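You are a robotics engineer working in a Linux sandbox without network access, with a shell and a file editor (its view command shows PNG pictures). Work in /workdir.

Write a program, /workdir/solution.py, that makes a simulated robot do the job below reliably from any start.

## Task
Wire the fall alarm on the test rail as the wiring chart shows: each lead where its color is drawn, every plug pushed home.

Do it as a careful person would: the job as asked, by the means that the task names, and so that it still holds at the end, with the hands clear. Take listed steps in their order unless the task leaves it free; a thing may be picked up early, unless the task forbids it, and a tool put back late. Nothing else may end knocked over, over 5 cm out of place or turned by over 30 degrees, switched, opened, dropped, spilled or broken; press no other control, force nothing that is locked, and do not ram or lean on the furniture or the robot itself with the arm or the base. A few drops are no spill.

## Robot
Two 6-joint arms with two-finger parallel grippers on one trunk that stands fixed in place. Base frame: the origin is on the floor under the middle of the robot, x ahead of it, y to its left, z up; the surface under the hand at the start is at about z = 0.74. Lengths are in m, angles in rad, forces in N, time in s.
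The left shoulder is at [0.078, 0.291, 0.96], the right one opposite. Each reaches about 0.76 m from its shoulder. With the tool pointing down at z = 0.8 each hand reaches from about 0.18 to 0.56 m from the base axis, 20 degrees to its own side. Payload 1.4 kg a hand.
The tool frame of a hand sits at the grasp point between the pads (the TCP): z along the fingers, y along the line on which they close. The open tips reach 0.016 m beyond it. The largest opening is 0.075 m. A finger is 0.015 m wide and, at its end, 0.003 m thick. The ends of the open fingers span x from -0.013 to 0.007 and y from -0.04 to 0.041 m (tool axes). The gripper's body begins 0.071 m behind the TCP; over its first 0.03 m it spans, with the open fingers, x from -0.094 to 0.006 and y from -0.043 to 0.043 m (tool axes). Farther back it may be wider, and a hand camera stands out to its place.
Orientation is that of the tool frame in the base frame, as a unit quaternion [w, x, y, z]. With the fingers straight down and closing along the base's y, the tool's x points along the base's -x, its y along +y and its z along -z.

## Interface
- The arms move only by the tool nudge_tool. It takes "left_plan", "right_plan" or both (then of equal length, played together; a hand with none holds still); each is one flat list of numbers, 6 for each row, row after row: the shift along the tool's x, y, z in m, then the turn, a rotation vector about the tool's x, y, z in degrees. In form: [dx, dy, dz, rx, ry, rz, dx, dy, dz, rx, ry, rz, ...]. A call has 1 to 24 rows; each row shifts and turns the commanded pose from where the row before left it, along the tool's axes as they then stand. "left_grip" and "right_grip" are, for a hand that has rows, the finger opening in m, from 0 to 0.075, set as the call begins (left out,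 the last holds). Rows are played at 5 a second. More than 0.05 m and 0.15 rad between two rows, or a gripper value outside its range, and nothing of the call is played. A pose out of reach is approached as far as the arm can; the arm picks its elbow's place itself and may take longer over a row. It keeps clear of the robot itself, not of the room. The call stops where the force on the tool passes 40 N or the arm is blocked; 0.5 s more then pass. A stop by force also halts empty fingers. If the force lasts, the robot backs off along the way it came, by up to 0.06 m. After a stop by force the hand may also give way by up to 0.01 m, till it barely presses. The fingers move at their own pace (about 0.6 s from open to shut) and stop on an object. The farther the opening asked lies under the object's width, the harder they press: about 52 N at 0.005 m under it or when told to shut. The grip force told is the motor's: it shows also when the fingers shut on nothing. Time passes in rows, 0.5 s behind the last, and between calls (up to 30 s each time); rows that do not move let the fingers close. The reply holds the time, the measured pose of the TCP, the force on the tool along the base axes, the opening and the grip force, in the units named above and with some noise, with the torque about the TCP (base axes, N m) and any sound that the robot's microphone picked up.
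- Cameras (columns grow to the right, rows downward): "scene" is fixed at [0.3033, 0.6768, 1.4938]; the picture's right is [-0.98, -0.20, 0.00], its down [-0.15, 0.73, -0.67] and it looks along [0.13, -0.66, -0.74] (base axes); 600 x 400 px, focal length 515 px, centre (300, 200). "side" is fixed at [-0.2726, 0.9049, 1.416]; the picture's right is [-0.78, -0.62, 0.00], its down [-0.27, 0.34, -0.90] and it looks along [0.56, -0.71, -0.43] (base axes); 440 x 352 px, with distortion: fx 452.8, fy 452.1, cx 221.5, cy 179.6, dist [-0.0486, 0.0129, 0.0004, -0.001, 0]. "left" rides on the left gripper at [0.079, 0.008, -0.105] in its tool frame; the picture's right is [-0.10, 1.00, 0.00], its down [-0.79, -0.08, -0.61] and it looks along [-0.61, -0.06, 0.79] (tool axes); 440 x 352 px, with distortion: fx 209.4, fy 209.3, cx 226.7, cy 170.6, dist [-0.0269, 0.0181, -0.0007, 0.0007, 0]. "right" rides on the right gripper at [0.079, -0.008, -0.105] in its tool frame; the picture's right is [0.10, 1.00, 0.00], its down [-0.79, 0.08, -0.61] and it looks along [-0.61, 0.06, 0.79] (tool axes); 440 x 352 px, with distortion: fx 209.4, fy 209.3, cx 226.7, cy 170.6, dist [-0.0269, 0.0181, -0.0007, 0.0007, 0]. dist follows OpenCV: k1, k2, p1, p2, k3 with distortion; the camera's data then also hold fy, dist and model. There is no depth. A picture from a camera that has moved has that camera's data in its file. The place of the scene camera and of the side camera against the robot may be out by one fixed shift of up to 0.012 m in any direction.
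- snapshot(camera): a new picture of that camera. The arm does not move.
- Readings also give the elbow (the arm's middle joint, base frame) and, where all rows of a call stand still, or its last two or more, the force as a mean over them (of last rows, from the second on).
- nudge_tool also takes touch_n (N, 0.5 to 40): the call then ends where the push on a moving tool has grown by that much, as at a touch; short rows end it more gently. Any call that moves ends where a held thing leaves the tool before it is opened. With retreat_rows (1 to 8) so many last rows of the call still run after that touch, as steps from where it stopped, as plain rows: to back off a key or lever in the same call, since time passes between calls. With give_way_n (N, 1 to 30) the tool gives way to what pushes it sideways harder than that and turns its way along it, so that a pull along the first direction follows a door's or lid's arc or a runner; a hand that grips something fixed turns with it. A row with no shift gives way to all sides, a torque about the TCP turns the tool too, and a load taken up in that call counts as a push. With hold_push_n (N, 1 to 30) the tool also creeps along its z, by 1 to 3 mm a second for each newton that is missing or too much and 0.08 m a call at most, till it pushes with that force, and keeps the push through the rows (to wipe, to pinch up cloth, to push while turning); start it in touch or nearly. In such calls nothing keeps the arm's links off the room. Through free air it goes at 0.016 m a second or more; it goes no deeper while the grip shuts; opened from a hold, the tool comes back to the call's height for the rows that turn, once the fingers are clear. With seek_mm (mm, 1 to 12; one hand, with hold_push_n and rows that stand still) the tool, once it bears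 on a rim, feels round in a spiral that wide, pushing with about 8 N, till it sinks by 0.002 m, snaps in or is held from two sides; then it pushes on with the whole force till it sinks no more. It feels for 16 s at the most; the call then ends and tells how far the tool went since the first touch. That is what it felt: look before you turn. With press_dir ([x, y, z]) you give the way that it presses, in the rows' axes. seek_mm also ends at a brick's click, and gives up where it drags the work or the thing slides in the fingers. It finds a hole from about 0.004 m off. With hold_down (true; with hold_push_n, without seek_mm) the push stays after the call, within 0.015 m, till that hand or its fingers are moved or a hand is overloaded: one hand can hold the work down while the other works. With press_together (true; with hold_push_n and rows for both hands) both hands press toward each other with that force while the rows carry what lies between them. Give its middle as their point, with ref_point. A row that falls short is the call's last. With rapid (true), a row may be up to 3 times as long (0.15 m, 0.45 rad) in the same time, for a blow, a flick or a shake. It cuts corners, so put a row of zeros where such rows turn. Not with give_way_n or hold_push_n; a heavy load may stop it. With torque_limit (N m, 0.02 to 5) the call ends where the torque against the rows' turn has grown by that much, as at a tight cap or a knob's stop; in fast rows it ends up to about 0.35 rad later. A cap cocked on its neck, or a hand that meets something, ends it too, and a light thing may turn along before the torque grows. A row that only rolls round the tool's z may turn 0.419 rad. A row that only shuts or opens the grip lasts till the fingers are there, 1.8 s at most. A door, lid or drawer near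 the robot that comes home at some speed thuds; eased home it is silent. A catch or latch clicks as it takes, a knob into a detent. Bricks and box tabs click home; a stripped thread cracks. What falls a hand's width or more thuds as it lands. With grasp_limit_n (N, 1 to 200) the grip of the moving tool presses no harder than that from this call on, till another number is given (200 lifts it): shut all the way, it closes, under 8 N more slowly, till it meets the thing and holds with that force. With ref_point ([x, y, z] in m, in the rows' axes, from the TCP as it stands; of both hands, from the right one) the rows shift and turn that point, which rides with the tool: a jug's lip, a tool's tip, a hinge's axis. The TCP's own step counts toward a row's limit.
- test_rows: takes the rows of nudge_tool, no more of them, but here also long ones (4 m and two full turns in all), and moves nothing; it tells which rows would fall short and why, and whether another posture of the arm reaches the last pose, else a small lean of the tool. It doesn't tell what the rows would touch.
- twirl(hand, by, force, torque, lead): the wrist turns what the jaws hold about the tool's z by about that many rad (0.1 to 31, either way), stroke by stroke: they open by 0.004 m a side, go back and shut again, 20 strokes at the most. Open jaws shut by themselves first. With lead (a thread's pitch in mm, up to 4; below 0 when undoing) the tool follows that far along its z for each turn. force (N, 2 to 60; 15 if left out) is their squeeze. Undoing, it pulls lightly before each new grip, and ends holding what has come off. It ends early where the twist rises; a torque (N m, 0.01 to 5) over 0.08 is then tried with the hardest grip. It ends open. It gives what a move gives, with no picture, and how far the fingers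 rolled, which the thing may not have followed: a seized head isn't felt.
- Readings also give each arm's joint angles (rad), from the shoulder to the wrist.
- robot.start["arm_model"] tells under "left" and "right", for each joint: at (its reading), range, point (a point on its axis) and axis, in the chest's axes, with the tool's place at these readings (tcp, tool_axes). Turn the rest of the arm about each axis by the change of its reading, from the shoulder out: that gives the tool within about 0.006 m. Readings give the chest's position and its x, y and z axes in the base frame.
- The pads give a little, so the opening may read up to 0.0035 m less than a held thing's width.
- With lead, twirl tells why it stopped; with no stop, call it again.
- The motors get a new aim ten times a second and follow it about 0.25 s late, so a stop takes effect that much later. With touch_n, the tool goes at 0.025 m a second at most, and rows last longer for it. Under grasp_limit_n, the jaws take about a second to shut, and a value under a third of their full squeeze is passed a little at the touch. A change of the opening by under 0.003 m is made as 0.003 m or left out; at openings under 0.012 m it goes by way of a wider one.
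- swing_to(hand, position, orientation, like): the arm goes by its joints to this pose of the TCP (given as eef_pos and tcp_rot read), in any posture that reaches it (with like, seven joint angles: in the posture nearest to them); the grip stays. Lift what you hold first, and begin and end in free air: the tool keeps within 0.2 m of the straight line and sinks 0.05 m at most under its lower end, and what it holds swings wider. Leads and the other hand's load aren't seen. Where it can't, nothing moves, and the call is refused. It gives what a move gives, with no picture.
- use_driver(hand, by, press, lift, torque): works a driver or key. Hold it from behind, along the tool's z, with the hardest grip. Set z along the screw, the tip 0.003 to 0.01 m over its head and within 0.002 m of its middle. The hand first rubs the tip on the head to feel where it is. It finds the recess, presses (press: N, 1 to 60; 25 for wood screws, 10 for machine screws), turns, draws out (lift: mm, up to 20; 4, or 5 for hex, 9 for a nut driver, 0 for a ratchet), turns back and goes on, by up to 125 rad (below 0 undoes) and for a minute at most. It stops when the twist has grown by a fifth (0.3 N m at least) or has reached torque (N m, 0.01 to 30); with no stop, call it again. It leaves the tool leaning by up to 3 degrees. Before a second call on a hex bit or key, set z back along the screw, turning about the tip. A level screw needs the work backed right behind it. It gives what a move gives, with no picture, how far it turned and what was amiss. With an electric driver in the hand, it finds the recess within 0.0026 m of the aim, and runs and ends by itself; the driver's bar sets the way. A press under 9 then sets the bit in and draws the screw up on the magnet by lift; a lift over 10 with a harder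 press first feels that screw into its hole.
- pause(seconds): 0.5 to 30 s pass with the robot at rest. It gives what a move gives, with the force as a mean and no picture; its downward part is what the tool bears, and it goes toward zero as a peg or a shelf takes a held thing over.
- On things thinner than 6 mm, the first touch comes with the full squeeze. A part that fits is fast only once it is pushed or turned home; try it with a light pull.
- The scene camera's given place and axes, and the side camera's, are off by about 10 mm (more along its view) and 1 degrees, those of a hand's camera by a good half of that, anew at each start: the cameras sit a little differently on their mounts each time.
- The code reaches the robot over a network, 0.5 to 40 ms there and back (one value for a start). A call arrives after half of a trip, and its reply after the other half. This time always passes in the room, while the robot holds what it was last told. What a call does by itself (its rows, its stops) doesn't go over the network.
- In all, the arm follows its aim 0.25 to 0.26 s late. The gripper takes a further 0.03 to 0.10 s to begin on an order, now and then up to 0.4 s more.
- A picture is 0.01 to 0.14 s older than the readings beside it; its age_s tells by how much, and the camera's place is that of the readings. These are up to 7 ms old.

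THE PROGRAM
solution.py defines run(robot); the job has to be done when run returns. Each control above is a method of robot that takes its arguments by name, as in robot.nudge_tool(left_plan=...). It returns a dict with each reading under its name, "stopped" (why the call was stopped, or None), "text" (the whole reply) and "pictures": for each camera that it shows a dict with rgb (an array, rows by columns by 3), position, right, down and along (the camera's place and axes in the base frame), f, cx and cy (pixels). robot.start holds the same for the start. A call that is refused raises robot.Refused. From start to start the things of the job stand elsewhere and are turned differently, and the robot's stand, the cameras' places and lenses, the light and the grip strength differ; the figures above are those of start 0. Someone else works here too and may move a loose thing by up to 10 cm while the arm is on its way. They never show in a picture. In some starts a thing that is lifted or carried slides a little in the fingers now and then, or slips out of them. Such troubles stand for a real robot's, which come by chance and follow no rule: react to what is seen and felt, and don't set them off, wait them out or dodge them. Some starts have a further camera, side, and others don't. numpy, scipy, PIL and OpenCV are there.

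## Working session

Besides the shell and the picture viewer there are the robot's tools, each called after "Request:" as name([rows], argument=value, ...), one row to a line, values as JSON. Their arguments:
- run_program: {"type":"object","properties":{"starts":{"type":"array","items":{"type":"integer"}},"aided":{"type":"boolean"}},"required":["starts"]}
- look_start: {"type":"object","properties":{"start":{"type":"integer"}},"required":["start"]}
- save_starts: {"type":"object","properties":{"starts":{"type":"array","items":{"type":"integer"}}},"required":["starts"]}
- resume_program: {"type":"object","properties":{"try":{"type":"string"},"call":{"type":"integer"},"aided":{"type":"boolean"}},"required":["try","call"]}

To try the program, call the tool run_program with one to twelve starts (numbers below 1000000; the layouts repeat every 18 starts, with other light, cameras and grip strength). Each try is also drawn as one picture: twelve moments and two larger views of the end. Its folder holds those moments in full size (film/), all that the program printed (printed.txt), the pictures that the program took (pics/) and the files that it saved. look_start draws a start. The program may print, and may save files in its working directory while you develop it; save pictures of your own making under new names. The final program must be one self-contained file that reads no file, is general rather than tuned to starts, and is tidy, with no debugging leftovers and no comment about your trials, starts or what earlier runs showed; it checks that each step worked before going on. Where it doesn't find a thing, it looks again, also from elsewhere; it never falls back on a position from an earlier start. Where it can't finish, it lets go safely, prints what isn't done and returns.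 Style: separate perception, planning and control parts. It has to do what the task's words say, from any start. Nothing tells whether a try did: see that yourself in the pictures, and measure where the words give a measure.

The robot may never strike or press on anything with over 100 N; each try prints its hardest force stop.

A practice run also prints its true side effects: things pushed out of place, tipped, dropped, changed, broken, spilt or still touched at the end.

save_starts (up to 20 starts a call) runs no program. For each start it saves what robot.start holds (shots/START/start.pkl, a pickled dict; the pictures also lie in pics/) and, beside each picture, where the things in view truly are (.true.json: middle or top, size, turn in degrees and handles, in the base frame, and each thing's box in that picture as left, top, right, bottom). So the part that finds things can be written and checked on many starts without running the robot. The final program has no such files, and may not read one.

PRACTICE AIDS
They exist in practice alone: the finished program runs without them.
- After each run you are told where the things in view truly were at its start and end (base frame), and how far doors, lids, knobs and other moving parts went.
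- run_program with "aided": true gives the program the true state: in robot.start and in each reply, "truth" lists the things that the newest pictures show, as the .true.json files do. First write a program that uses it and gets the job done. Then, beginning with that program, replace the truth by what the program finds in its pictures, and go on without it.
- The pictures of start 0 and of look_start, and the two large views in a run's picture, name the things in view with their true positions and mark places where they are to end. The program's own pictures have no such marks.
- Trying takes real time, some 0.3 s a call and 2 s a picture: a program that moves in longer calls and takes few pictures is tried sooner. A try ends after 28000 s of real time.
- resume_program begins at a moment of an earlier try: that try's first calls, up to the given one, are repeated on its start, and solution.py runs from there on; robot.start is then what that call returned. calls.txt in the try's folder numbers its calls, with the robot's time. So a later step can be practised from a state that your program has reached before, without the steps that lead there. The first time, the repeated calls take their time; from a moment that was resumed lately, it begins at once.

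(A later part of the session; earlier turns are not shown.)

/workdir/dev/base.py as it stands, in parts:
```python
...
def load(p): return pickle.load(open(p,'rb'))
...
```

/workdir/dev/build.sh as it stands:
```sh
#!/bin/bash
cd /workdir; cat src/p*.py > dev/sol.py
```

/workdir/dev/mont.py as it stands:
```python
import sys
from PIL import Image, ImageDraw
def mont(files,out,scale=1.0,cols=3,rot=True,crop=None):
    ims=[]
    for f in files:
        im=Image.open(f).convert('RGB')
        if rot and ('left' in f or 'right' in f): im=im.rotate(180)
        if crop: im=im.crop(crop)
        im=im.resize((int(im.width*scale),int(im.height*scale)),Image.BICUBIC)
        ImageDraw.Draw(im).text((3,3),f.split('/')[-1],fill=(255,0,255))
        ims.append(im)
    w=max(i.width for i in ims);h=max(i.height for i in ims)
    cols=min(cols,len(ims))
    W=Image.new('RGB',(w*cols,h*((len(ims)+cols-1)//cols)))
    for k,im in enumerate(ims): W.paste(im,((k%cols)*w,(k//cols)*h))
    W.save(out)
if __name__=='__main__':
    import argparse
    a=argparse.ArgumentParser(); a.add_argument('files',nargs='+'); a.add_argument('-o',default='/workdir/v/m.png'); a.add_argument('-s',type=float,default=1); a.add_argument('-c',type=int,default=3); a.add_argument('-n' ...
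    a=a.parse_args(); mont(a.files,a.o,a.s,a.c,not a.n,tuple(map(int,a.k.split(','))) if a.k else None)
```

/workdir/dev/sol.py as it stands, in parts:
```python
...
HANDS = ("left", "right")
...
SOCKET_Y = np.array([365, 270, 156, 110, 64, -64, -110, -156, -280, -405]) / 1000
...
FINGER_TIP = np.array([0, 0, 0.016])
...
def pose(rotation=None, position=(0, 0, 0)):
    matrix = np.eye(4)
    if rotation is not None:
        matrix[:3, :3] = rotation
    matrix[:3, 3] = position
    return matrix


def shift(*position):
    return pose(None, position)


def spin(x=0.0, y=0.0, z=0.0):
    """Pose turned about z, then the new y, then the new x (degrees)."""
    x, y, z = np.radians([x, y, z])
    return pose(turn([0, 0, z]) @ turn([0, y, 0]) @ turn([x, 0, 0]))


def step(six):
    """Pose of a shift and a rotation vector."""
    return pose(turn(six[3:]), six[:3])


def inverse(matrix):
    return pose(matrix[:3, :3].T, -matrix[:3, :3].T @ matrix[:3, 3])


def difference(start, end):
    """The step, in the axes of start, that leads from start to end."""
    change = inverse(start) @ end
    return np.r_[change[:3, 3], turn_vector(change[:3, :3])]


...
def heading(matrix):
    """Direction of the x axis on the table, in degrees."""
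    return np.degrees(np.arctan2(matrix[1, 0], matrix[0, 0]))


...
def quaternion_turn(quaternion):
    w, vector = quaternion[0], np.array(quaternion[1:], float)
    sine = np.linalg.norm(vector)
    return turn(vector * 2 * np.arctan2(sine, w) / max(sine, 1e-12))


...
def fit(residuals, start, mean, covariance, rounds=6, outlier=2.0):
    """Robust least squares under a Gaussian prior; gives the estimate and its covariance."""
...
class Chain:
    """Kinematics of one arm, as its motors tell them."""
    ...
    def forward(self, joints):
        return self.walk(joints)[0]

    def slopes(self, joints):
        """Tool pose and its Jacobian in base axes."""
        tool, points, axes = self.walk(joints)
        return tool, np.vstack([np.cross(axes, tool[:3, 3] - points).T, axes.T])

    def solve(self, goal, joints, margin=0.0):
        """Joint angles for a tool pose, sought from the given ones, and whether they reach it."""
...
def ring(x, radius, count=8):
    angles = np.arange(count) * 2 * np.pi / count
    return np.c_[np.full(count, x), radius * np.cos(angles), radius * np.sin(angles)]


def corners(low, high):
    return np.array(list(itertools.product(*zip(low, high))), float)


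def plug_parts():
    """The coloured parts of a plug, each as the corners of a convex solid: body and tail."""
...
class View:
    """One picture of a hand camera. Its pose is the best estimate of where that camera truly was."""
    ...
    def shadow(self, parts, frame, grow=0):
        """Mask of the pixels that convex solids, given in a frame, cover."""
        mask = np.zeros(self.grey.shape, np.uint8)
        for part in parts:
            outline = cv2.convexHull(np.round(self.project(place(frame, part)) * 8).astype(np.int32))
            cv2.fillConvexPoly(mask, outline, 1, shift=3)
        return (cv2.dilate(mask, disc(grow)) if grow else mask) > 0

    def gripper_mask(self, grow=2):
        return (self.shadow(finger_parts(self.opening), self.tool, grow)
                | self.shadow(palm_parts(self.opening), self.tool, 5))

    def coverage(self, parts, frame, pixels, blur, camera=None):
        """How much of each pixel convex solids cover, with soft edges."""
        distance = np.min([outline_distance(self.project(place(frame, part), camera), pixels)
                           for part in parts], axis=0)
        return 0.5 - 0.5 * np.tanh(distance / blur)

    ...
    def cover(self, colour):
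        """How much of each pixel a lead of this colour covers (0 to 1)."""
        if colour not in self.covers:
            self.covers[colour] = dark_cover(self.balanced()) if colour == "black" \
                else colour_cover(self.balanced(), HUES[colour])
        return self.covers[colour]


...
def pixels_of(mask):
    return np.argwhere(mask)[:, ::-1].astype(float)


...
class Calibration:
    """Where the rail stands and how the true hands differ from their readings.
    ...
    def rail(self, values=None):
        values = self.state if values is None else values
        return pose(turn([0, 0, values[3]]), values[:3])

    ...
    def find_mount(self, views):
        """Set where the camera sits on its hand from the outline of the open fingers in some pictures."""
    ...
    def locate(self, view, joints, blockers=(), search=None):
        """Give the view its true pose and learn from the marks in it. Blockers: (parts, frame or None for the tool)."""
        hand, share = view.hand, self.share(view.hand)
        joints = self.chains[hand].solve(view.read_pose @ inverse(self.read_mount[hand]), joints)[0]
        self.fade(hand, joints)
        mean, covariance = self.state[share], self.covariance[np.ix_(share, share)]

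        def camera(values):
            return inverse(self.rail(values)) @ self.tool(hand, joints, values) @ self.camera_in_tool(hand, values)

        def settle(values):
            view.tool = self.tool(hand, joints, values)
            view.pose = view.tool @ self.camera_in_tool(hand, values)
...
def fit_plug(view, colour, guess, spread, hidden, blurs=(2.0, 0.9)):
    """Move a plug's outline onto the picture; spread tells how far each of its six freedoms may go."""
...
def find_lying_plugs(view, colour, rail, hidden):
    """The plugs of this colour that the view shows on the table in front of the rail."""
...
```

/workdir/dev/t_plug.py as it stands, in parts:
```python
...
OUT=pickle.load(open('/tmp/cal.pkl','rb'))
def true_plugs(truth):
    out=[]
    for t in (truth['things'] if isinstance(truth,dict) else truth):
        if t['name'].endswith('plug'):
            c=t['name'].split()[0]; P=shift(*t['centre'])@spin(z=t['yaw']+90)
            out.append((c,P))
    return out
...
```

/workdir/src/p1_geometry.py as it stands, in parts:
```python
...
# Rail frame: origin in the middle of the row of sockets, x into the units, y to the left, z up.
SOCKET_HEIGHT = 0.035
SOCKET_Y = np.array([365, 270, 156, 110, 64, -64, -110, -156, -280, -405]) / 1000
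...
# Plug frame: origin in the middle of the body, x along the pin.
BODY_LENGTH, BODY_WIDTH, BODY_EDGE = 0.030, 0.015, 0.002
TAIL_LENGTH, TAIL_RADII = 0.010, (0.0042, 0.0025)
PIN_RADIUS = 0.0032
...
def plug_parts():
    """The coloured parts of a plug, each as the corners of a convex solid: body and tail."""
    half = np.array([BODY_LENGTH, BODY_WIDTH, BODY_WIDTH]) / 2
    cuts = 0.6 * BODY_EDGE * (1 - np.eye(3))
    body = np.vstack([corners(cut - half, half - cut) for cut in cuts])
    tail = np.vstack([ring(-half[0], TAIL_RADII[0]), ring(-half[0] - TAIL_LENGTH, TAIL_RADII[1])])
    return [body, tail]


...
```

View /workdir/v/m.png

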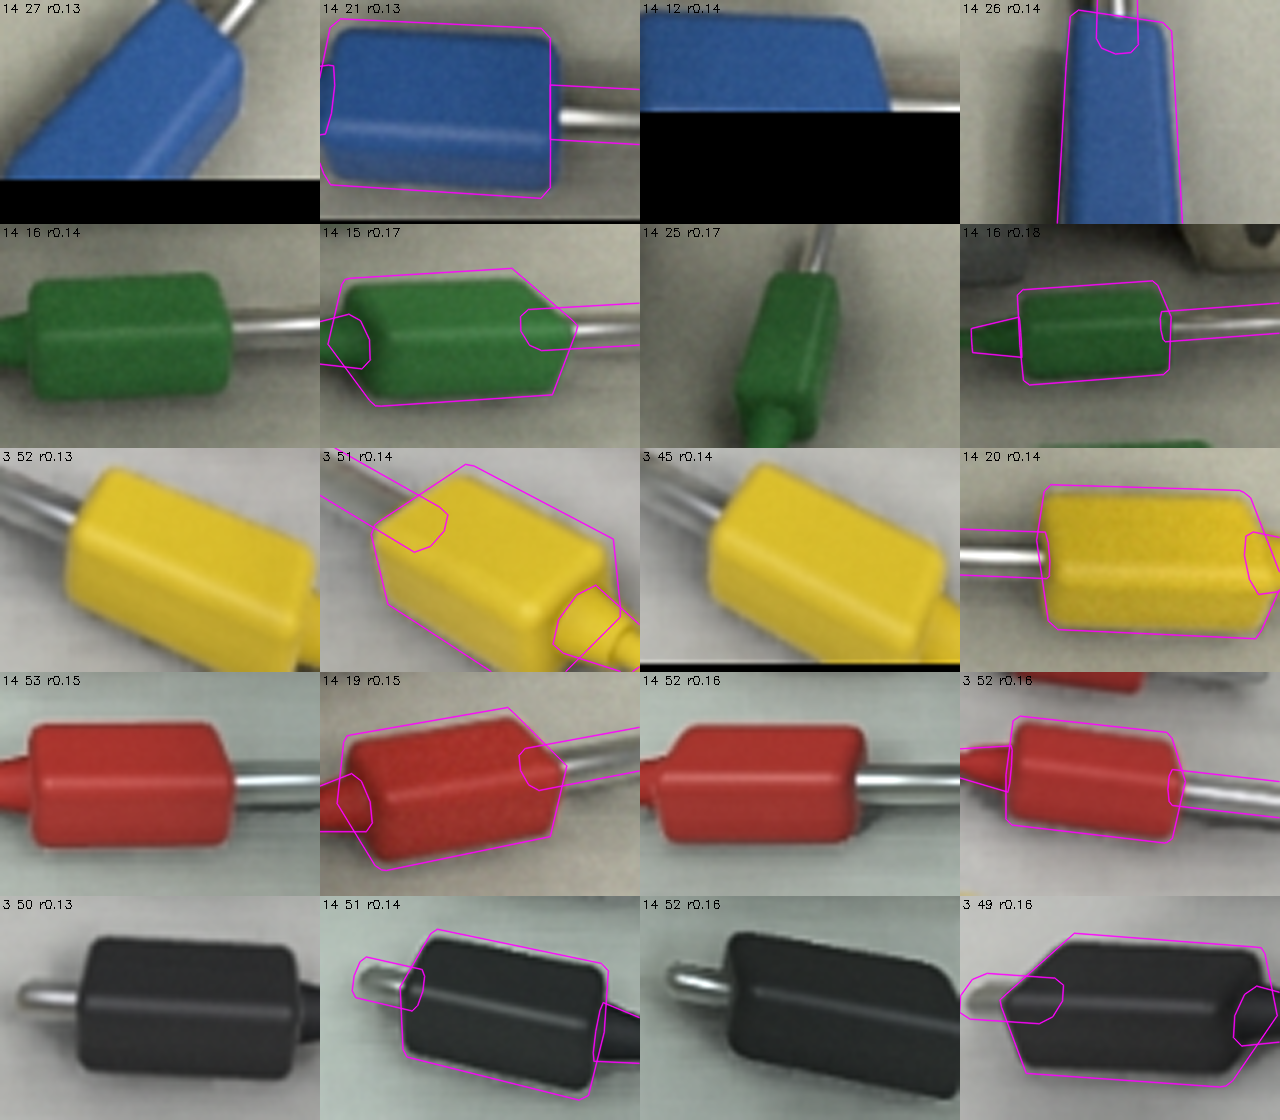

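```bash
cd /workdir; cat > dev/t_dims.py <<'E'
import sys,time; sys.path.insert(0,'/workdir/dev')
from t_plug import *
import json
R=pickle.load(open('/tmp/plugs.pkl','rb'))
_,cams,_=pickle.load(open('/tmp/ba3.pkl','rb'))
TP={run:true_plugs(json.load(open(f'shots/{run}/pics/000_scene.true.json'))) for run,_,_ in OUT}
def parts(L,W,E,TL,r0,r1):
    half=np.array([L,W,W])/2
    pts=[]
    for d in itertools.product((0,1),repeat=3):
        if sum(d): pts.append(corners(-(half-E+E*np.array(d)/np.sqrt(sum(d))),half-E+E*np.array(d)/np.sqrt(sum(d))))
    return [np.vstack(pts),np.vstack([ring(-half[0],r0,12),ring(-half[0]-TL,r1,12)]),np.vstack([ring(-half[0],0.0019,8),ring(-half[0]-0.02,0.0019,8)])]
res={}
for ri,k,cam in cams:
    run,cal,V=OUT[ri]; v=V[k]; old=v.pose
    for r,kk,c,d,p in R:
        if r==run and kk==k and p.misfit<0.06 and p.range<0.2 and abs(d[5])<0.06 and np.linalg.norm(d[:2])<0.03:
            P=min([P for cc,P in TP[run] if cc==c],key=lambda P:np.linalg.norm((P@shift(-0.01,0,0))[:3,3]-p.pose[:3,3])).copy(); P[2,3]=0.7475
            v.pose=old; near=v.shadow(plug_parts(),p.pose,3)
            if (near&v.gripper_mask(3)).any() or near[0].any() or near[-1].any() or near[:,0].any() or near[:,-1].any(): continue
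            v.pose=cam; pix=pixels_of(near); seen=v.cover(c)[near]
            x0=np.array([-0.001 if c=='black' else -0.011,0,0,0.028,0.015,0.002,0.012,0.0042,0.0025])
            x,cov=fit(lambda x:(v.coverage(parts(*x[3:]),P@step([x[0],x[1],0,0,0,x[2]]),pix,0.9)-seen)/0.1,x0,x0,np.diag(np.array([.003,.003,.05,.003,.002,.001,.002,.001,.0005])**2),10)
            res.setdefault(c,[]).append(x*[1e3,1e3,57.3,1e3,1e3,1e3,1e3,1e3,1e3])
for c,x in res.items(): print(c,len(x),np.median(x,0),np.std(x,0))
E
python3 dev/t_dims.py
```

```text
yellow 27 [-11.32   0.12  -0.1   31.89  14.84   2.72  10.31   5.05   2.2 ] [0.17 0.22 0.17 0.47 0.34 0.48 0.67 0.17 0.17]
blue 19 [-11.32  -0.09  -0.38  31.56  14.87   2.83   9.88   4.89   2.25] [0.31 0.26 0.14 0.42 0.15 0.27 0.61 0.19 0.16]
green 9 [-10.98  -0.06   0.36  31.15  14.58   2.5   10.2    4.87   2.15] [0.21 0.54 0.36 0.39 0.25 0.31 0.44 0.15 0.1 ]
red 15 [-11.05  -0.14   0.54  31.44  14.73   2.74  10.27   4.93   2.21] [0.29 0.24 0.42 0.46 0.32 0.46 0.62 0.12 0.16]
black 8 [-0.64  0.04 -0.4  32.12 14.84  2.81 10.1   4.92  2.27] [0.29 0.21 0.51 0.42 0.26 0.37 1.19 0.36 0.21]
```

```bash
cd /workdir; python3 - <<'E'
s=open('src/p1_geometry.py').read()
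s=s.replace("SOCKET_HEIGHT = 0.035","SOCKET_HEIGHT = 0.0387")
s=s.replace("BODY_LENGTH, BODY_WIDTH, BODY_EDGE = 0.030, 0.015, 0.002","BODY_LENGTH, BODY_WIDTH, BODY_EDGE = 0.032, 0.015, 0.003")
s=s.replace("TAIL_LENGTH, TAIL_RADII = 0.010, (0.0042, 0.0025)","TAIL_LENGTH, TAIL_RADII = 0.010, (0.005, 0.0023)")
s=s.replace("""    cuts = 0.6 * BODY_EDGE * (1 - np.eye(3))
    body = np.vstack([corners(cut - half, half - cut) for cut in cuts])
""","""    outward = corners([0, 0, 0], [1, 1, 1])[1:]
    reaches = half - BODY_EDGE + BODY_EDGE * outward / np.linalg.norm(outward, axis=1, keepdims=True)
    body = np.vstack([corners(-reach, reach) for reach in reaches])
""")
open('src/p1_geometry.py','w').write(s)
E
./dev/build.sh; python3 dev/t_calib.py | grep -v '^ [0-9]' ; python3 dev/t_plug.py > /tmp/tp.txt 2>&1; python3 dev/ba3.py | (head -20; tail -3)
```

```text
0 left mount [ 3.61 -7.1  -2.7 ] 0.2771270275115967
  rail [530.16  18.47 778.15] -0.7023237584709372 off [ 0.14 -1.63  1.25 -0.78 -0.99  1.39  0.    0.02  0.02 -0.08 -0.02  0.   -0.33 -0.36  0.07] rest rms [0.33 0.39 0.33 0.14 0.17 0.11]
0 right mount [ 6.01 -0.69 -6.37] 0.1964092254638672
  rail [532.17  21.2  777.97] -0.2188480295231696 off [ 0.25 -1.01  0.83 -0.01  1.04 -2.69  0.   -0.01  0.01 -0.06 -0.13  0.    0.02 -0.35 -0.32] rest rms [0.27 0.29 0.27 0.1  0.1  0.09]
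3 left mount [-1.98  3.19  0.82] 0.14011549949645996
  rail [541.57 -22.28 778.72] -0.004966478773442649 off [-0.04 -0.86  0.12 -1.62 -0.13 -3.52  0.   -0.    0.02 -0.12  0.01  0.   -0.12  0.43 -0.02] rest rms [0.25 0.26 0.18 0.07 0.09 0.08]
3 right mount [0.35 1.97 5.8 ] 0.15777802467346191
  rail [535.2  -33.2  778.65] -1.007970632008962 off [ 0.02 -0.6   0.3   0.69  2.78  2.26  0.   -0.02  0.01 -0.02 -0.04  0.    0.17  0.25 -0.56] rest rms [0.44 0.36 0.33 0.08 0.11 0.09]
14 left mount [-1.14 -4.45  7.62] 0.19127798080444336
  rail [479.59  23.36 778.87] -0.2701807483253067 off [ 0.08 -0.82  0.47  0.42  0.07  2.38  0.   -0.    0.03 -0.09  0.04  0.   -0.53 -0.06 -0.2 ] rest rms [0.39 0.42 0.23 0.09 0.1  0.09]
14 right mount [-4.38  3.41  5.86] 0.1557319164276123
  rail [484.93  31.48 778.89] 0.8269408367491495 off [ 0.23 -1.06  0.32 -1.43 -1.63 -0.49  0.    0.02  0.02 -0.05  0.21  0.    0.21 -0.08  0.18] rest rms [0.37 0.36 0.2  0.1  0.12 0.07]
131
0 3.259648815855106 2.3344769002106456
1 0.2512417623494893 0.740200103763564
2 0.20332005473005665 0.4870731494794421
3 0.19791279837062348 0.47337920296376695
4 0.19700670050658195 0.4717588755408826
5 0.19711546529090168 0.47224140059810676
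off [-11.56  -0.96] rails [[ 3.16  3.48  0.18]
 [-0.19  8.4   0.98]
 [-0.23 -6.49 -0.9 ]]
[  0. 365.   0.] [0.12 0.41 0.19] [0.13 0.19 0.17]
[  0. 270.   0.] [-0.01  0.27  0.43] [0.08 0.1  0.12]
[  0. 156.   0.] [-0.03  0.22  0.68] [0.06 0.07 0.09]
[  0. 110.   0.] [-0.06  0.19  0.8 ] [0.06 0.07 0.08]
[ 0. 64.  0.] [-0.07  0.17  0.88] [0.06 0.06 0.07]
[  0. -64.   0.] [0.03 0.03 1.11] [0.06 0.06 0.07]
[   0. -110.    0.] [-0.01 -0.05  1.23] [0.06 0.06 0.07]
[   0. -156.    0.] [-0.03 -0.11  1.34] [0.07 0.06 0.08]
[   0. -280.    0.] [-0.   -0.37  1.58] [0.08 0.11 0.11]
[   0. -405.    0.] [ 0.07 -0.77  1.88] [0.14 0.27 0.19]
```

```bash
cd /workdir; sed -i 's/SOCKET_HEIGHT = 0.0387/SOCKET_HEIGHT = 0.0395/' src/p1_geometry.py
python3 - <<'E'
import pickle,numpy as np
log=pickle.load(open('/workdir/runs/003_start0/log.pkl','rb'))
st=log[0][2]
print({k:v for k,v in st.items() if k not in('pictures','truth','text')})
print(log[1][2]['text'])
E
ls runs/003_start0/pics | head -30; python3 dev/mont.py runs/003_start0/pics/*left.png -s 0.5 -c 6 -o v/m.png
```

```text
{'stopped': None, 'clock': 0.0, 'left_eef_pos': [0.2961, 0.1543, 1.0183], 'left_tcp_rot': [0.002, 0.005, 1.0, 0.001], 'left_wrist_force': [-0.6, -0.1, 0.2], 'left_moment': [0.01, 0.01, 0.0], 'left_grip_width': 0.075, 'left_grasp_force': 0.0, 'left_joint angles': [0.482, 0.176, 0.0, 1.48, 1.484, 1.574, 0.473], 'left_elbow': [0.119, 0.2692, 1.22], 'right_eef_pos': [0.2693, -0.45, 1.0149], 'right_tcp_rot': [-0.005, 0.005, 1.0, -0.003], 'right_wrist_force': [0.0, -0.7, 0.2], 'right_moment': [0.01, -0.02, 0.02], 'right_grip_width': 0.075, 'right_grasp_force': 0.0, 'right_joint angles': [-0.531, 0.099, 0.0, 1.585, 1.464, 1.581, -0.52], 'right_elbow': [0.0998, -0.3229, 1.2231], 'chest position': [0.0002, -0.0001, 0.9601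], 'chest axes': [[1.0, 0.0, 0.0], [0.0, 1.0, 0.0], [0.0, 0.0, 1.0]], 'arm_model': {'left': {'at': [0.48206, 0.17628, 0.0, 1.48039, 1.48283, 1.57341, 0.47211], 'range': [[-2.58309, 3.01942], [-1.53589, 2.05949], [0.0, 0.0], [0.03491, 3.05433], [-1.53589, 1.53589], [0.03491, 3.10669], [-2.05949, 2.05949]], 'point': [[0.06, 0.3, -0.0409], [0.0777, 0.2907, 0.0], [0.0777, 0.2907, 0.0], [0.1187, 0.2692, 0.2599], [0.3395, 0.1537, 0.2987], [0.3747, 0.1353, 0.2248], [0.3398, 0.1537, 0.1894]], 'axis': [[0.0, 0.0, -1.0], [0.4636, 0.886, 0.0], [0.0, 0.0, 0.0], [0.4636, 0.886, 0.0], [0.4636, 0.886, 0.0], [0.886, -0.4636, 0.0021], [-0.0031, -0.0014, 1.0]], 'slides': [False, False, False, False, False, False, False], 'tcp': [0.2962, 0.1543, 0.0583], 'tool_axes': [[-0.9999, 0.0099, -0.0031], [0.0099, 1.0, 0.0014], [0.0031, 0.0014, -1.0]]}, 'right': {'at': [-0.53041, 0.09913, 0.0, 1.58528, 1.46433, 1.58109, -0.52011], 'range': [[-2.58309, 3.01942], [-1.53589, 2.05949], [0.0, 0.0], [0.03491, 3.05433], [-1.53589, 1.53589], [0.03491, 3.10669], [-2.05949, 2.05949]], 'point': [[0.06, -0.3, -0.0409], [0.0773, -0.3101, 0.0], [0.0773, -0.3101, 0.0], [0.0998, -0.3233, 0.2627], [0.3156, -0.4499, 0.2946], [0.3492, -0.4696, 0.2203], [0.3148, -0.4498, 0.1853]], 'axis': [[0.0, 0.0, 1.0], [0.5058, 0.8626, 0.0], [0.0, 0.0, 0.0], [0.5058, 0.8626, 0.0], [0.5058, 0.8626, 0.0], [-0.8626, 0.5058, 0.0071], [-0.0114, -0.0054, -0.9999]], 'slides': [False, False, False, False, False, False, False], 'tcp': [0.2693, -0.4501, 0.0548], 'tool_axes': [[-0.9999, 0.0103, 0.0113], [0.0102, 0.9999, -0.0055], [-0.0114, -0.0054, -0.9999]]}}}
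clock: 1.3
left_eef_pos: [0.2961, 0.1542, 1.0183]
left_tcp_rot: [0.002, 0.005, 1.0, 0.001]
left_wrist_force: [0.4, -0.2, 0.1]
left_mean force: [0.3, -0.01, 0.17]
left_moment: [0.04, -0.01, 0.0]
left_grip_width: 0.075
left_grasp_force: 0.1
left_joint angles: [0.482, 0.176, 0.0, 1.48, 1.484, 1.574, 0.473]
left_elbow: [0.119, 0.2692, 1.22]
right_eef_pos: [0.2495, -0.4236, 1.0007]
right_tcp_rot: [-0.007, -0.004, 1.0, -0.001]
right_wrist_force: [1.6, -1.0, 0.5]
right_mean force: [1.01, -0.65, 0.66]
right_moment: [0.01, -0.01, 0.06]
right_grip_width: 0.075
right_grasp_force: 0.2
right_joint angles: [-0.48, -0.019, 0.0, 1.765, 1.407, 1.58, -0.489]
right_elbow: [0.073, -0.307, 1.2239]
right joints allow a turn about the tool's z of: [2.793, -1.571]
chest position: [0.0002, -0.0001, 0.9601]
chest axes: [[1.0, 0.0, 0.0], [0.0, 1.0, 0.0], [0.0, 0.0, 1.0]]
000_left.json
000_left.png
000_right.json
000_right.png
000_scene.json
000_scene.png
000_side.json
000_side.png
003_left.json
003_left.png
006_left.json
006_left.png
008_left.json
008_left.png
010_left.json
010_left.png
013_left.json
013_left.png
015_left.json
015_left.png
017_left.json
017_left.png
020_left.json
020_left.png
022_left.json
022_left.png
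024_left.json
024_left.png
027_left.json
027_left.png
```

View /workdir/v/m.png

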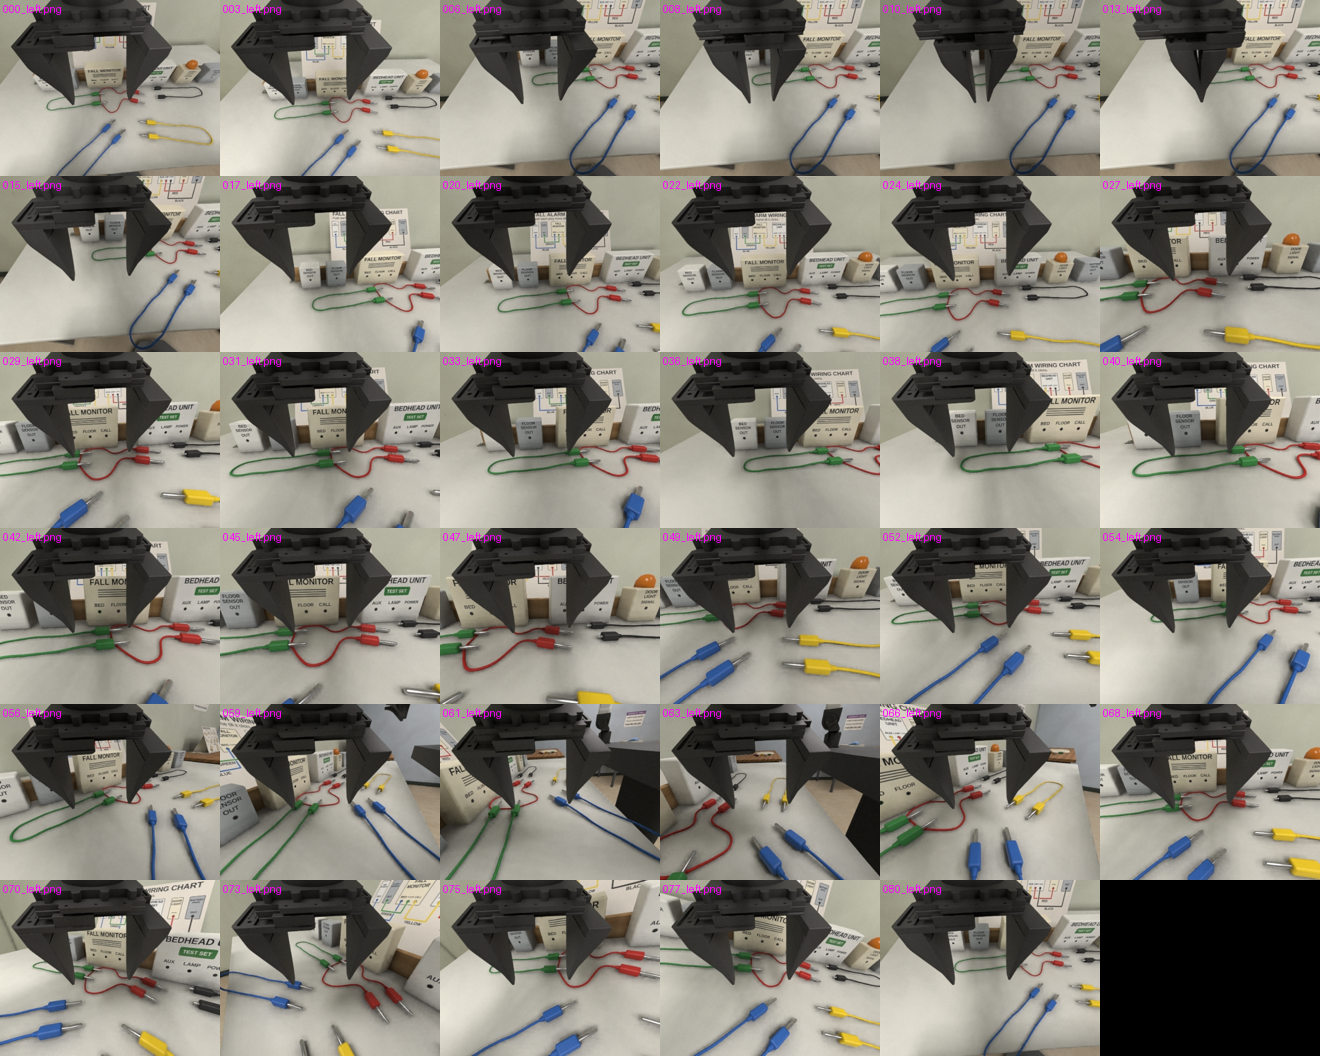

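```bash
cd /workdir; ./dev/build.sh; cat > /tmp/a.py <<'E'
import sys; sys.path.insert(0,'/workdir/dev')
from sol import *
import pickle
np.set_printoptions(suppress=True,linewidth=220,precision=3)
for run in (0,3):
  log=pickle.load(open(f'/workdir/runs/003_start{run}/log.pkl','rb')); st=log[0][2]
  for h in HANDS:
    ch=Chain(st,h); E=[]; C=[]; last=st
    m=inverse(pose(quaternion_turn(st[h+'_tcp_rot']),st[h+'_eef_pos']))@View(h,st['pictures'][h],0.075).read_pose
    for n,kw,r in log:
        if 'clock' in r:
            last=r
            if h+'_plan' in kw: E.append(difference(ch.forward(np.array(r[h+'_joint angles'])[Chain.JOINTS]),pose(quaternion_turn(r[h+'_tcp_rot']),r[h+'_eef_pos'])))
        elif kw['camera']==h:
            C.append(difference(pose(quaternion_turn(last[h+'_tcp_rot']),last[h+'_eef_pos']),View(h,r['pictures'][h],0.075).read_pose@inverse(m)))
    s=np.r_[[1e3]*3,[57.3]*3]
    print(run,h,np.mean(E,0)*s,np.std(E,0)*s,'cam',np.mean(C,0)*s,np.std(C,0)*s)
print({k:v for k,v in log[3][2]['pictures']['left'].items() if k!='rgb'})
E
python3 /tmp/a.py
```

```text
0 left [ 0.227  0.084  0.175  0.006  0.019 -0.004] [0.341 0.246 0.157 0.054 0.071 0.068] cam [ 0.5   -0.066  0.037 -0.039 -0.073  0.031] [0.207 0.218 0.152 0.05  0.048 0.047]
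0 right [ 0.264  0.123  0.03  -0.024  0.008  0.014] [0.357 0.259 0.243 0.06  0.085 0.065] cam [ 0.062  0.085 -0.138  0.046 -0.074 -0.032] [0.296 0.316 0.171 0.042 0.044 0.05 ]
3 left [-0.195 -0.133 -0.109  0.028 -0.01   0.012] [0.311 0.265 0.216 0.07  0.074 0.048] cam [ 0.271 -0.094 -0.011 -0.011  0.038 -0.002] [0.208 0.272 0.123 0.055 0.05  0.042]
3 right [ 0.035 -0.054 -0.253  0.011 -0.008  0.031] [0.345 0.202 0.161 0.065 0.062 0.064] cam [-0.024 -0.391  0.185 -0.095  0.087 -0.035] [0.356 0.198 0.193 0.06  0.045 0.049]
{'position': array([0.2  , 0.211, 1.09 ]), 'right': array([0.106, 0.994, 0.007]), 'down': array([ 0.68 , -0.077,  0.729]), 'along': array([ 0.725, -0.073, -0.685]), 'f': 209.4, 'cx': 226.7, 'cy': 170.6, 'fy': 209.3, 'dist': array([-0.027,  0.018, -0.001,  0.001,  0.   ]), 'model': 'radial', 'age_s': 0.051}
```

```bash
cd /workdir; python3 - <<'E'
s=open('src/p2_perception.py').read()
s=s.replace("""        joints = self.chains[hand].solve(view.read_pose @ inverse(self.read_mount[hand]), joints)[0]
""","")
open('src/p2_perception.py','w').write(s)
E
cat > src/p4_control.py <<'E'


# ======================================================================================
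# Control
# ======================================================================================

class Arm:
    """Moves one arm along joint paths and makes up for the friction of its soft joints."""

    SLACK = np.radians([0.15, 0.9, 0.7, 0.63, 0.6, 0.54])     # how far each joint trails its command
    FINE = np.radians([0.03, 0.04, 0.05, 0.08, 0.1, 0.15])    # smaller errors of a joint are left alone
    MAX_ROWS = 24

    def __init__(self, robot, hand, calibration):
        self.robot, self.hand, self.calibration = robot, hand, calibration
        self.chain = calibration.chains[hand]
        self.side = np.zeros(6)         # the way each joint was last driven
        self.read(robot.start)

    def read(self, reply):
        joints = np.array(reply[f"{self.hand}_joint angles"])[Chain.JOINTS]
        tool, slope = self.chain.slopes(joints)
        slope, rounding = slope[:3], np.array(reply[f"{self.hand}_eef_pos"]) - tool[:3, 3]
        self.joints = joints + slope.T @ np.linalg.solve(slope @ slope.T + 0.04 * np.eye(3), rounding)
        self.width = reply[f"{self.hand}_grip_width"]
        self.force = np.array(reply.get(f"{self.hand}_mean force", reply[f"{self.hand}_wrist_force"]))
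        self.reply = reply

    def tool(self):
        return self.calibration.tool(self.hand, self.joints)

    def joints_for(self, tool):
        return self.calibration.joints_for(self.hand, tool, self.joints)[0]

    def command(self):
        """The joints' present command, as far as the readings tell it."""
        return self.joints + self.SLACK * self.side

    def play(self, commands, pace=0.03, still=1, opening=None, **options):
        """Lead the command through these joint angles, the first being where it stands. False if stopped."""
        poses = [self.chain.forward(commands[0])]
        for start, end in zip(commands, commands[1:]):
            span = difference(poses[-1], self.chain.forward(end))
            count = int(np.ceil(max(np.linalg.norm(span[:3]) / pace, np.linalg.norm(span[3:]) / 0.12, 1e-9)))
            poses += [self.chain.forward(start + (end - start) * (i + 1) / count) for i in range(count)]
        rows = [difference(a, b) for a, b in zip(poses, poses[1:])] + [np.zeros(6)] * still
        if opening is not None:
            options[f"{self.hand}_grip"] = float(opening)
        for first in range(0, len(rows), self.MAX_ROWS):
            plan = np.array(rows[first:first + self.MAX_ROWS]) * np.repeat([1, 180 / np.pi], 3)
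            self.read(self.robot.nudge_tool(**{f"{self.hand}_plan": plan.ravel().tolist()}, **options))
            if self.reply["stopped"]:
                return False
        return True

    def follow(self, path, **options):
        """Bring the joints along a path of joint angles. False if stopped."""
        commands, aim = [self.command()], self.joints
        for joints in path:
            moves = np.abs(joints - aim) > self.FINE
            self.side = np.where(moves, np.sign(joints - aim), self.side)
            aim = np.where(moves, joints, aim)
            commands.append(aim + self.SLACK * self.side)
        return self.play(commands, **options)

    def line(self, goal, start=None):
        """Joint path of a straight move of the true tool."""
        start = self.tool() if start is None else start
        span = difference(start, goal)
        count = int(np.ceil(max(np.linalg.norm(span[:3]) / 0.025, np.linalg.norm(span[3:]) / 0.1, 1e-9)))
        path = [self.joints]
        for i in range(count):
            path.append(self.calibration.joints_for(self.hand, start @ step(span * (i + 1) / count), path[-1])[0])
        return path[1:]

    def settle(self, goal, tolerance=0.0008, point=FINGER_TIP, tries=5):
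        """Correct the tool's pose till a point of it is within the tolerance."""
        for _ in range(tries + 1):
            error = difference(self.tool() @ shift(*point), goal @ shift(*point))
            if np.linalg.norm(error[:3]) < tolerance and np.linalg.norm(error[3:]) < 12 * tolerance:
                return True
            if _ == tries or not self.follow([self.joints_for(goal)]):
                return False

    def grip(self, opening):
        return self.play([self.command()], still=2, opening=opening)

    def picture(self):
        return View(self.hand, self.robot.snapshot(camera=self.hand)["pictures"][self.hand], self.width)
E
cat > dev/rec.py <<'E'
"""dev only: wraps the robot and logs every call (pictures stay in pics/ too)."""
import pickle, time, numpy as np
class Rec:
    def __init__(s,robot):
        s._r=robot; s.start=robot.start; s.Refused=robot.Refused; s.log=[('start',{},robot.start)]
    def __getattr__(s,name):
        f=getattr(s._r,name)
        def g(**kw):
            r=f(**kw); s.log.append((name,kw,r)); return r
        return g
    def save(s): pickle.dump(s.log,open('log.pkl','wb'))
E
cat > solution.py <<'E'
import sys; sys.path.insert(0,'/workdir/dev')
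from sol import *
from rec import Rec
import pickle,traceback
np.set_printoptions(suppress=True,linewidth=220,precision=2)
S=np.r_[[1e3]*3,[57.3]*3]
def hp(x,y,z,yaw,tilt,lean=0): return shift(x,y,z)@spin(z=yaw)@spin(x=lean)@spin(y=-tilt)@pose(np.diag([-1.,1,-1]))
LOG=open('log.txt','w')
def P(*a): print(*a,file=LOG,flush=True)
def run(robot):
    robot=Rec(robot)
    try: go(robot)
    except Exception: traceback.print_exc()
    robot.save()
def go(robot):
    st=robot.start; cal=Calibration(st,{h:Chain(st,h) for h in HANDS}); arms={h:Arm(robot,h,cal) for h in HANDS}
    def move(a,G,**k):
        a.follow(a.line(G),**k); P(a.hand,'move err',difference(G,a.tool())*S,a.reply['clock'],a.reply['stopped'])
    def look(a,**k):
        v=a.picture(); ok=cal.locate(v,a.joints,**k); P(' look',len(robot.log)-1,ok,len(v.marks)); return v
    a=arms['left']; V=[]
    for y in (0.15,0.05,0.25,0.35):
        move(a,hp(0.34,y,0.93,0,25)); V.append((a.picture(),a.joints))
    cal.find_mount([v for v,q in V])
    for n,(v,q) in enumerate(V):
        s=dict(reach=(0.14,0.04),distances=np.arange(-0.06,0.061,0.01),rolls=(-4,-2,0,2,4),yaws=(-8,-4,0,4,8)) if n==0 else dict(reach=(0.02,0.02),distances=(-0.01,0,0.01),rolls=(-1.5,0,1.5),yaws=(0,))
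        P(cal.locate(v,q,search=s),len(v.marks))
    for p in [(0.40,0.30,0.82,0,38),(0.36,0.25,0.83,-50,30),(0.38,0.12,0.82,0,38),(0.36,0.05,0.83,40,25),(0.33,0.16,0.84,-50,15)]:
        move(a,hp(*p)); v=look(a)
    pl=min(find_lying_plugs(v,'blue',cal.rail(),v.gripper_mask()),key=lambda p:-p.pose[0,3]); P(pl.pose[:3,3],heading(pl.pose))
    grasp=hp(-0.007,0,0.0098,0,40)
    move(a,shift(0,0,0.035)@pl.pose@grasp,opening=0.032)
    for i in range(2):
        v=look(a); pl=fit_plug(v,'blue',pl.pose,[.01,.01,0,0,0,.3],v.gripper_mask(),(4,2,.9)); P(pl.pose[:3,3]*1e3,heading(pl.pose),pl.misfit)
        G=shift(0,0,0.016*(1-i))@pl.pose@grasp
        move(a,G)
        for j in range(3): 
            a.follow([a.joints_for(G)]); P('  settle',difference(G,a.tool())*S,a.force)
    v=look(a); pl=fit_plug(v,'blue',pl.pose,[.01,.01,0,0,0,.3],v.gripper_mask(),(2,.9)); P(pl.pose[:3,3]*1e3,heading(pl.pose),pl.misfit)
    a.grip(0); P(a.reply['text']); v=look(a)
    held=inverse(grasp)
    move(a,shift(0,0,0.04)@a.tool()); v=look(a)
    def inhand(v,held):
        pl=fit_plug(v,'blue',v.tool@held,[.004,.001,.002,0,.1,.02],v.gripper_mask(1),(2,.9)); P('inhand',difference(inverse(grasp),inverse(v.tool)@pl.pose)*S,pl.misfit); return inverse(v.tool)@pl.pose
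    held=inhand(v,held)
    for d in (0.03,0.008):
        G=lambda:cal.rail()@shift(-0.046-d,SOCKET_Y[2],0)@inverse(held)
        move(a,G()); v=look(a,blockers=[(plug_parts(),a.tool()@held)]); held=inhand(v,held)
    for j in range(3): 
        a.follow([a.joints_for(G())]); P('  settle',difference(G(),a.tool())*S,a.force)
    v=look(a,blockers=[(plug_parts(),a.tool()@held)]); held=inhand(v,held)
    pickle.dump((cal,held,a.side,len(robot.log)-1),open('/workdir/dev/state.pkl','wb'))
    for i in range(1,16):
        G=cal.rail()@shift(-0.054+0.004*i,SOCKET_Y[2],0)@inverse(held)
        c0=a.command() if i==1 else c; 
        q=a.joints_for(G); a.side=np.sign(a.joints_for(shift(0.002,0,0)@G)-q); c=q+a.SLACK*a.side
        ok=a.play([c0,c],still=2)
        P(i,'plug',difference(cal.rail()@shift(-0.016,SOCKET_Y[2],0),a.tool()@held)*S,'dq',np.degrees(c-a.joints),a.force,a.reply['stopped'],[k for k in a.reply if 'sound' in k or 'hear' in k])
        if not ok: break
    P(a.reply['text']); look(a); a.grip(0.03); look(a)
    move(a,shift(-0.01,0,0.04)@a.tool()); look(a)
E
./dev/build.sh
```

```text
(no output)
```

Request:
run_program(starts=[0], aided=true)

```text
start 0: the program ran to its end; ended at 64 s after 62 calls; force stops 1, the hardest at 40 N; side effects: none; picture: runs/004_start0/film.png
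truly, at the start (base frame, m): blue lead middle [0.247, 0.218, 0.743]; blue plug middle [0.348, 0.132, 0.747], turned -141.0 degrees; blue plug middle [0.309, 0.1, 0.747], turned -141.0 degrees; green lead middle [0.463, 0.295, 0.743]; green plug middle [0.497, 0.166, 0.747], turned -176.0 degrees; green plug middle [0.447, 0.163, 0.747], turned -176.0 degrees; yellow lead middle [0.303, -0.139, 0.743]; yellow plug middle [0.302, -0.006, 0.747], turned -10.0 degrees; yellow plug middle [0.351, -0.015, 0.747], turned -10.0 degrees; red lead middle [0.474, 0.102, 0.743]; red plug middle [0.492, -0.015, 0.747], turned 159.0 degrees; red plug middle [0.446, 0.003, 0.747], turned 159.0 degrees; black lead middle [0.483, -0.235, 0.743]; black plug middle [0.461, -0.113, 0.747], turned -1.0 degrees; black plug middle [0.511, -0.115, 0.747], turned -1.0 degrees
truly, at the end (base frame, m): blue lead middle [0.342, 0.227, 0.747]; blue plug middle [0.506, 0.182, 0.774], turned -93.0 degrees; blue plug middle [0.307, 0.096, 0.747], turned -156.0 degrees; green lead middle [0.463, 0.295, 0.743]; green plug middle [0.497, 0.166, 0.747], turned -176.0 degrees; green plug middle [0.447, 0.163, 0.747], turned -176.0 degrees; yellow lead middle [0.303, -0.139, 0.743]; yellow plug middle [0.302, -0.006, 0.747], turned -10.0 degrees; yellow plug middle [0.351, -0.015, 0.747], turned -10.0 degrees; red lead middle [0.474, 0.102, 0.743]; red plug middle [0.492, -0.015, 0.747], turned 159.0 degrees; red plug middle [0.446, 0.003, 0.747], turned 159.0 degrees; black lead middle [0.483, -0.235, 0.743]; black plug middle [0.461, -0.113, 0.747], turned -1.0 degrees; black plug middle [0.511, -0.115, 0.747], turned -1.0 degrees; wiring chart middle [0.774, 0.082, 0.873], turned -92.0 degrees
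```

```bash
cd /workdir; cat runs/004_start0/log.txt; ls runs/004_start0/pics/*.png | tr '\n' ' '; python3 dev/mont.py $(ls runs/004_start0/pics/*left.png | tail -12) -s 1 -c 4 -o v/m.png
```

```text
left move err [ 3.52  2.12 -0.47 -0.13  0.84 -0.17] 1.7 None
left move err [-2.42 -2.19  0.82  0.5  -0.84  0.2 ] 3.5 None
left move err [ 0.3  -0.18 -2.81 -0.29  0.15 -0.21] 6.1 None
left move err [ 1.69 -0.63  2.52 -0.06  0.49  0.05] 7.9 None
True 24
True 19
True 20
True 20
left move err [ 1.55  1.09 -1.35 -0.03  0.69  0.16] 12.4 None
 look 10 True 9
left move err [-3.07  4.51  0.09 -1.01 -0.79  0.21] 15.2 None
 look 12 True 13
left move err [-1.03 -0.81 -1.94  0.58 -0.33  0.7 ] 18.1 None
 look 14 True 17
left move err [-1.69 -0.76  0.45 -0.07 -0.06 -0.3 ] 20.6 None
 look 16 True 7
left move err [ 0.78 -2.56  2.13  0.17  0.66 -0.49] 24.7 None
 look 18 False 0
[0.34 0.13 0.75] -52.156735088353386
left move err [ 5.17 -2.15 -1.24  0.39  0.74 -0.  ] 26.6 None
 look 20 True 10
[336.96 136.86 747.5 ] -52.63290838489301 0.03200731128713799
left move err [-0.59 -0.45  0.15  0.1  -0.08  0.32] 27.8 None
  settle [-1.89  0.54  0.3   0.02 -0.48  0.12] [0.  0.2 1.7]
  settle [-1.46  0.23  0.37 -0.2  -0.24 -0.04] [ 0.3 -0.2  1. ]
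  settle [ 0.3   0.42 -0.15 -0.09  0.02 -0.15] [-0.1 -0.4  0.6]
 look 25 True 8
[335.91 137.74 747.5 ] -52.24605035494695 0.04255228934078486
left move err [ 3.46 -3.11 -3.08  0.75  1.02 -0.42] 32.0 stopped in row 2 (left hand): the force on the tool passed its limit at 40 N (the readings are from after the stop); the commanded pose is now the measured one
  settle [-7.96  2.18 -0.35  0.19 -0.44  0.3 ] [-0.7 -0.1  1.2]
  settle [ 2.35 -1.86 -1.43  0.24  0.04 -0.04] [ 0.2 -0.4  2.8]
  settle [ 2.13 -1.92 -1.18  0.27  0.27 -0.02] [-6.6  4.6 11.4]
 look 30 True 4
[334.65 139.16 747.5 ] -50.448270915901084 0.22076814121516006
clock: 36.2
left_eef_pos: [0.3385, 0.1464, 0.7536]
left_tcp_rot: [0.306, 0.42, 0.843, -0.139]
left_wrist_force: [-1.2, 0.2, 2.5]
left_mean force: [-2.29, 1.43, 3.24]
left_moment: [-0.04, 0.01, 0.01]
left_grip_width: 0.0141
left_grasp_force: 52.4
left_joint angles: [0.403, 0.38, 0.0, 2.632, -0.497, 1.271, -0.424]
left_elbow: [0.1681, 0.254, 1.2048]
right_eef_pos: [0.2693, -0.45, 1.0149]
right_tcp_rot: [-0.006, 0.005, 1.0, -0.003]
right_wrist_force: [-0.1, 0.1, -0.4]
right_mean force: [0.01, -0.11, 0.17]
right_moment: [0.03, -0.01, -0.01]
right_grip_width: 0.075
right_grasp_force: 0.0
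right_joint angles: [-0.531, 0.099, 0.0, 1.585, 1.464, 1.581, -0.52]
right_elbow: [0.0998, -0.3229, 1.2231]
left joints allow a turn about the tool's z of: [1.571, -2.618]
chest position: [0.0002, -0.0001, 0.9601]
chest axes: [[1.0, 0.0, 0.0], [0.0, 1.0, 0.0], [0.0, 0.0, 1.0]]
stops so far: 1, the hardest at 40 N
 look 32 True 5
left move err [-4.    1.61 -0.8  -0.47 -1.28  0.36] 37.6 None
 look 34 True 8
inhand [ 6.12 -0.06 -4.05  0.   11.83  1.49] 0.039212771384296144
left move err [5.42 2.38 0.52 0.03 1.41 0.71] 40.3 None
 look 36 True 12
inhand [10.37 -0.09 -5.6   0.02 12.72  1.8 ] 0.040511754769856266
left move err [-0.87 -2.29 -0.02  0.15 -0.38  0.09] 41.4 None
 look 38 True 9
inhand [ 9.32 -0.06 -5.11  0.07 12.71  2.26] 0.03766128160971403
  settle [-1.75 -0.67  0.45 -0.15 -0.31 -0.26] [-1.3  0.6 -0.4]
  settle [ 2.9   0.71 -0.64  0.15  0.36  0.23] [-0.1  0.1  1.1]
  settle [-2.48 -0.54  0.58  0.16 -0.26 -0.1 ] [ 0.   0.2 -0.8]
 look 42 True 8
inhand [ 9.33 -0.15 -5.1   0.04 12.55  1.91] 0.037439091580396676
1 plug [-34.12  -1.07   0.59  -0.19  -0.26  -0.41] dq [-0.15  0.95 -0.98  1.23 -0.22 -0.34] [-1.24  0.4   0.67] None []
2 plug [-30.84  -0.3    0.15  -0.17  -0.25  -0.16] dq [-0.17  0.96 -1.16  1.34 -0.44 -0.5 ] [-1.91  0.35  0.87] None []
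3 plug [-26.26  -0.55   0.69  -0.28  -0.35  -0.02] dq [-0.18  0.98 -1.09  1.35 -0.52 -0.66] [-2.16  0.24  0.44] None []
4 plug [-24.32  -0.46  -0.28  -0.18  -0.01  -0.07] dq [-0.27  1.11 -1.28  1.04 -0.54 -0.71] [-2.06  0.67  0.93] None []
5 plug [-24.2   -0.24  -3.44   0.16   1.03  -0.12] dq [-0.42  1.15 -1.29 -0.13 -0.59 -0.81] [-3.13  0.5   1.43] None []
6 plug [-24.25  -0.36  -6.5    0.33   1.85  -0.21] dq [-0.59  1.16 -1.53 -0.77 -0.57 -0.95] [-4.62  0.15  1.73] None []
7 plug [-22.33   1.77 -10.28   0.67   2.63  -0.09] dq [-0.43  0.84 -1.46 -1.35 -0.57 -0.87] [-4.22  0.14  0.31] None []
8 plug [-18.43   1.91 -10.89   0.65   2.61  -0.03] dq [-0.42  0.73 -1.52 -1.17 -0.61 -0.91] [-3.67  0.44  0.34] None []
9 plug [-18.13   1.82 -10.98   0.72   2.86  -0.11] dq [-0.6   1.2  -2.19 -1.25 -0.68 -0.99] [-10.41   1.77   6.38] None []
10 plug [-17.9    2.13 -11.65   1.02   3.44  -0.14] dq [-0.78  1.62 -2.55 -1.97 -0.85 -1.01] [-15.56   1.57  11.28] None []
11 plug [-17.78   2.24 -12.1    1.37   4.15  -0.21] dq [-0.98  2.09 -2.78 -3.01 -1.02 -1.03] [-18.72   2.    14.38] None []
12 plug [-17.62   2.41 -12.43   1.61   4.91  -0.18] dq [-1.14  2.57 -2.97 -4.15 -1.15 -1.16] [-20.7    2.77  16.02] None []
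13 plug [-17.45   2.34 -12.6    1.87   5.76  -0.2 ] dq [-1.32  3.06 -3.04 -5.5  -1.25 -1.29] [-21.67   2.33  16.39] None []
14 plug [-17.26   2.57 -12.92   1.97   6.3   -0.2 ] dq [-1.43  3.51 -3.47 -6.11 -1.28 -1.42] [-22.35   2.4   16.59] None []
15 plug [-17.23   2.39 -13.35   2.12   7.16  -0.3 ] dq [-1.56  3.94 -3.6  -7.29 -1.22 -1.54] [-24.96   2.37  19.  ] None []
clock: 61.7
left_eef_pos: [0.4878, 0.1829, 0.7766]
left_tcp_rot: [0.383, 0.037, 0.923, 0.023]
left_wrist_force: [-25.0, 2.3, 19.3]
left_mean force: [-24.96, 2.37, 19.0]
left_moment: [-0.16, -0.42, 0.2]
left_grip_width: 0.0141
left_grasp_force: 51.7
left_joint angles: [0.347, 0.569, 0.0, 2.178, -0.36, 1.827, 0.164]
left_elbow: [0.2131, 0.2451, 1.182]
right_eef_pos: [0.2693, -0.45, 1.0149]
right_tcp_rot: [-0.006, 0.005, 1.0, -0.003]
right_wrist_force: [-0.3, 0.5, 0.1]
right_mean force: [0.2, -0.07, -0.19]
right_moment: [-0.03, -0.01, 0.03]
right_grip_width: 0.075
right_grasp_force: 0.0
right_joint angles: [-0.531, 0.099, 0.0, 1.585, 1.464, 1.581, -0.52]
right_elbow: [0.0998, -0.3229, 1.2231]
left joints allow a turn about the tool's z of: [2.269, -1.92]
chest position: [-0.0006, -0.0002, 0.96]
chest axes: [[1.0, 0.0, 0.0008], [0.0, 1.0, 0.0001], [-0.0008, -0.0001, 1.0]]
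stops so far: 1, the hardest at 40 N
 look 58 True 8
 look 60 True 5
left move err [-9.25 -0.57  0.55  0.38 -2.12 -0.79] 64.2 None
 look 62 True 8
runs/004_start0/pics/000_left.png runs/004_start0/pics/000_right.png runs/004_start0/pics/000_scene.png runs/004_start0/pics/000_side.png runs/004_start0/pics/002_left.png runs/004_start0/pics/004_left.png runs/004_start0/pics/007_left.png runs/004_start0/pics/009_left.png runs/004_start0/pics/012_left.png runs/004_start0/pics/014_left.png runs/004_start0/pics/017_left.png runs/004_start0/pics/019_left.png runs/004_start0/pics/022_left.png runs/004_start0/pics/024_left.png runs/004_start0/pics/030_left.png runs/004_start0/pics/035_left.png runs/004_start0/pics/038_left.png runs/004_start0/pics/040_left.png runs/004_start0/pics/042_left.png runs/004_start0/pics/045_left.png runs/004_start0/pics/049_left.png runs/004_start0/pics/068_left.png runs/004_start0/pics/070_left.png runs/004_start0/pics/073_left.png 
```

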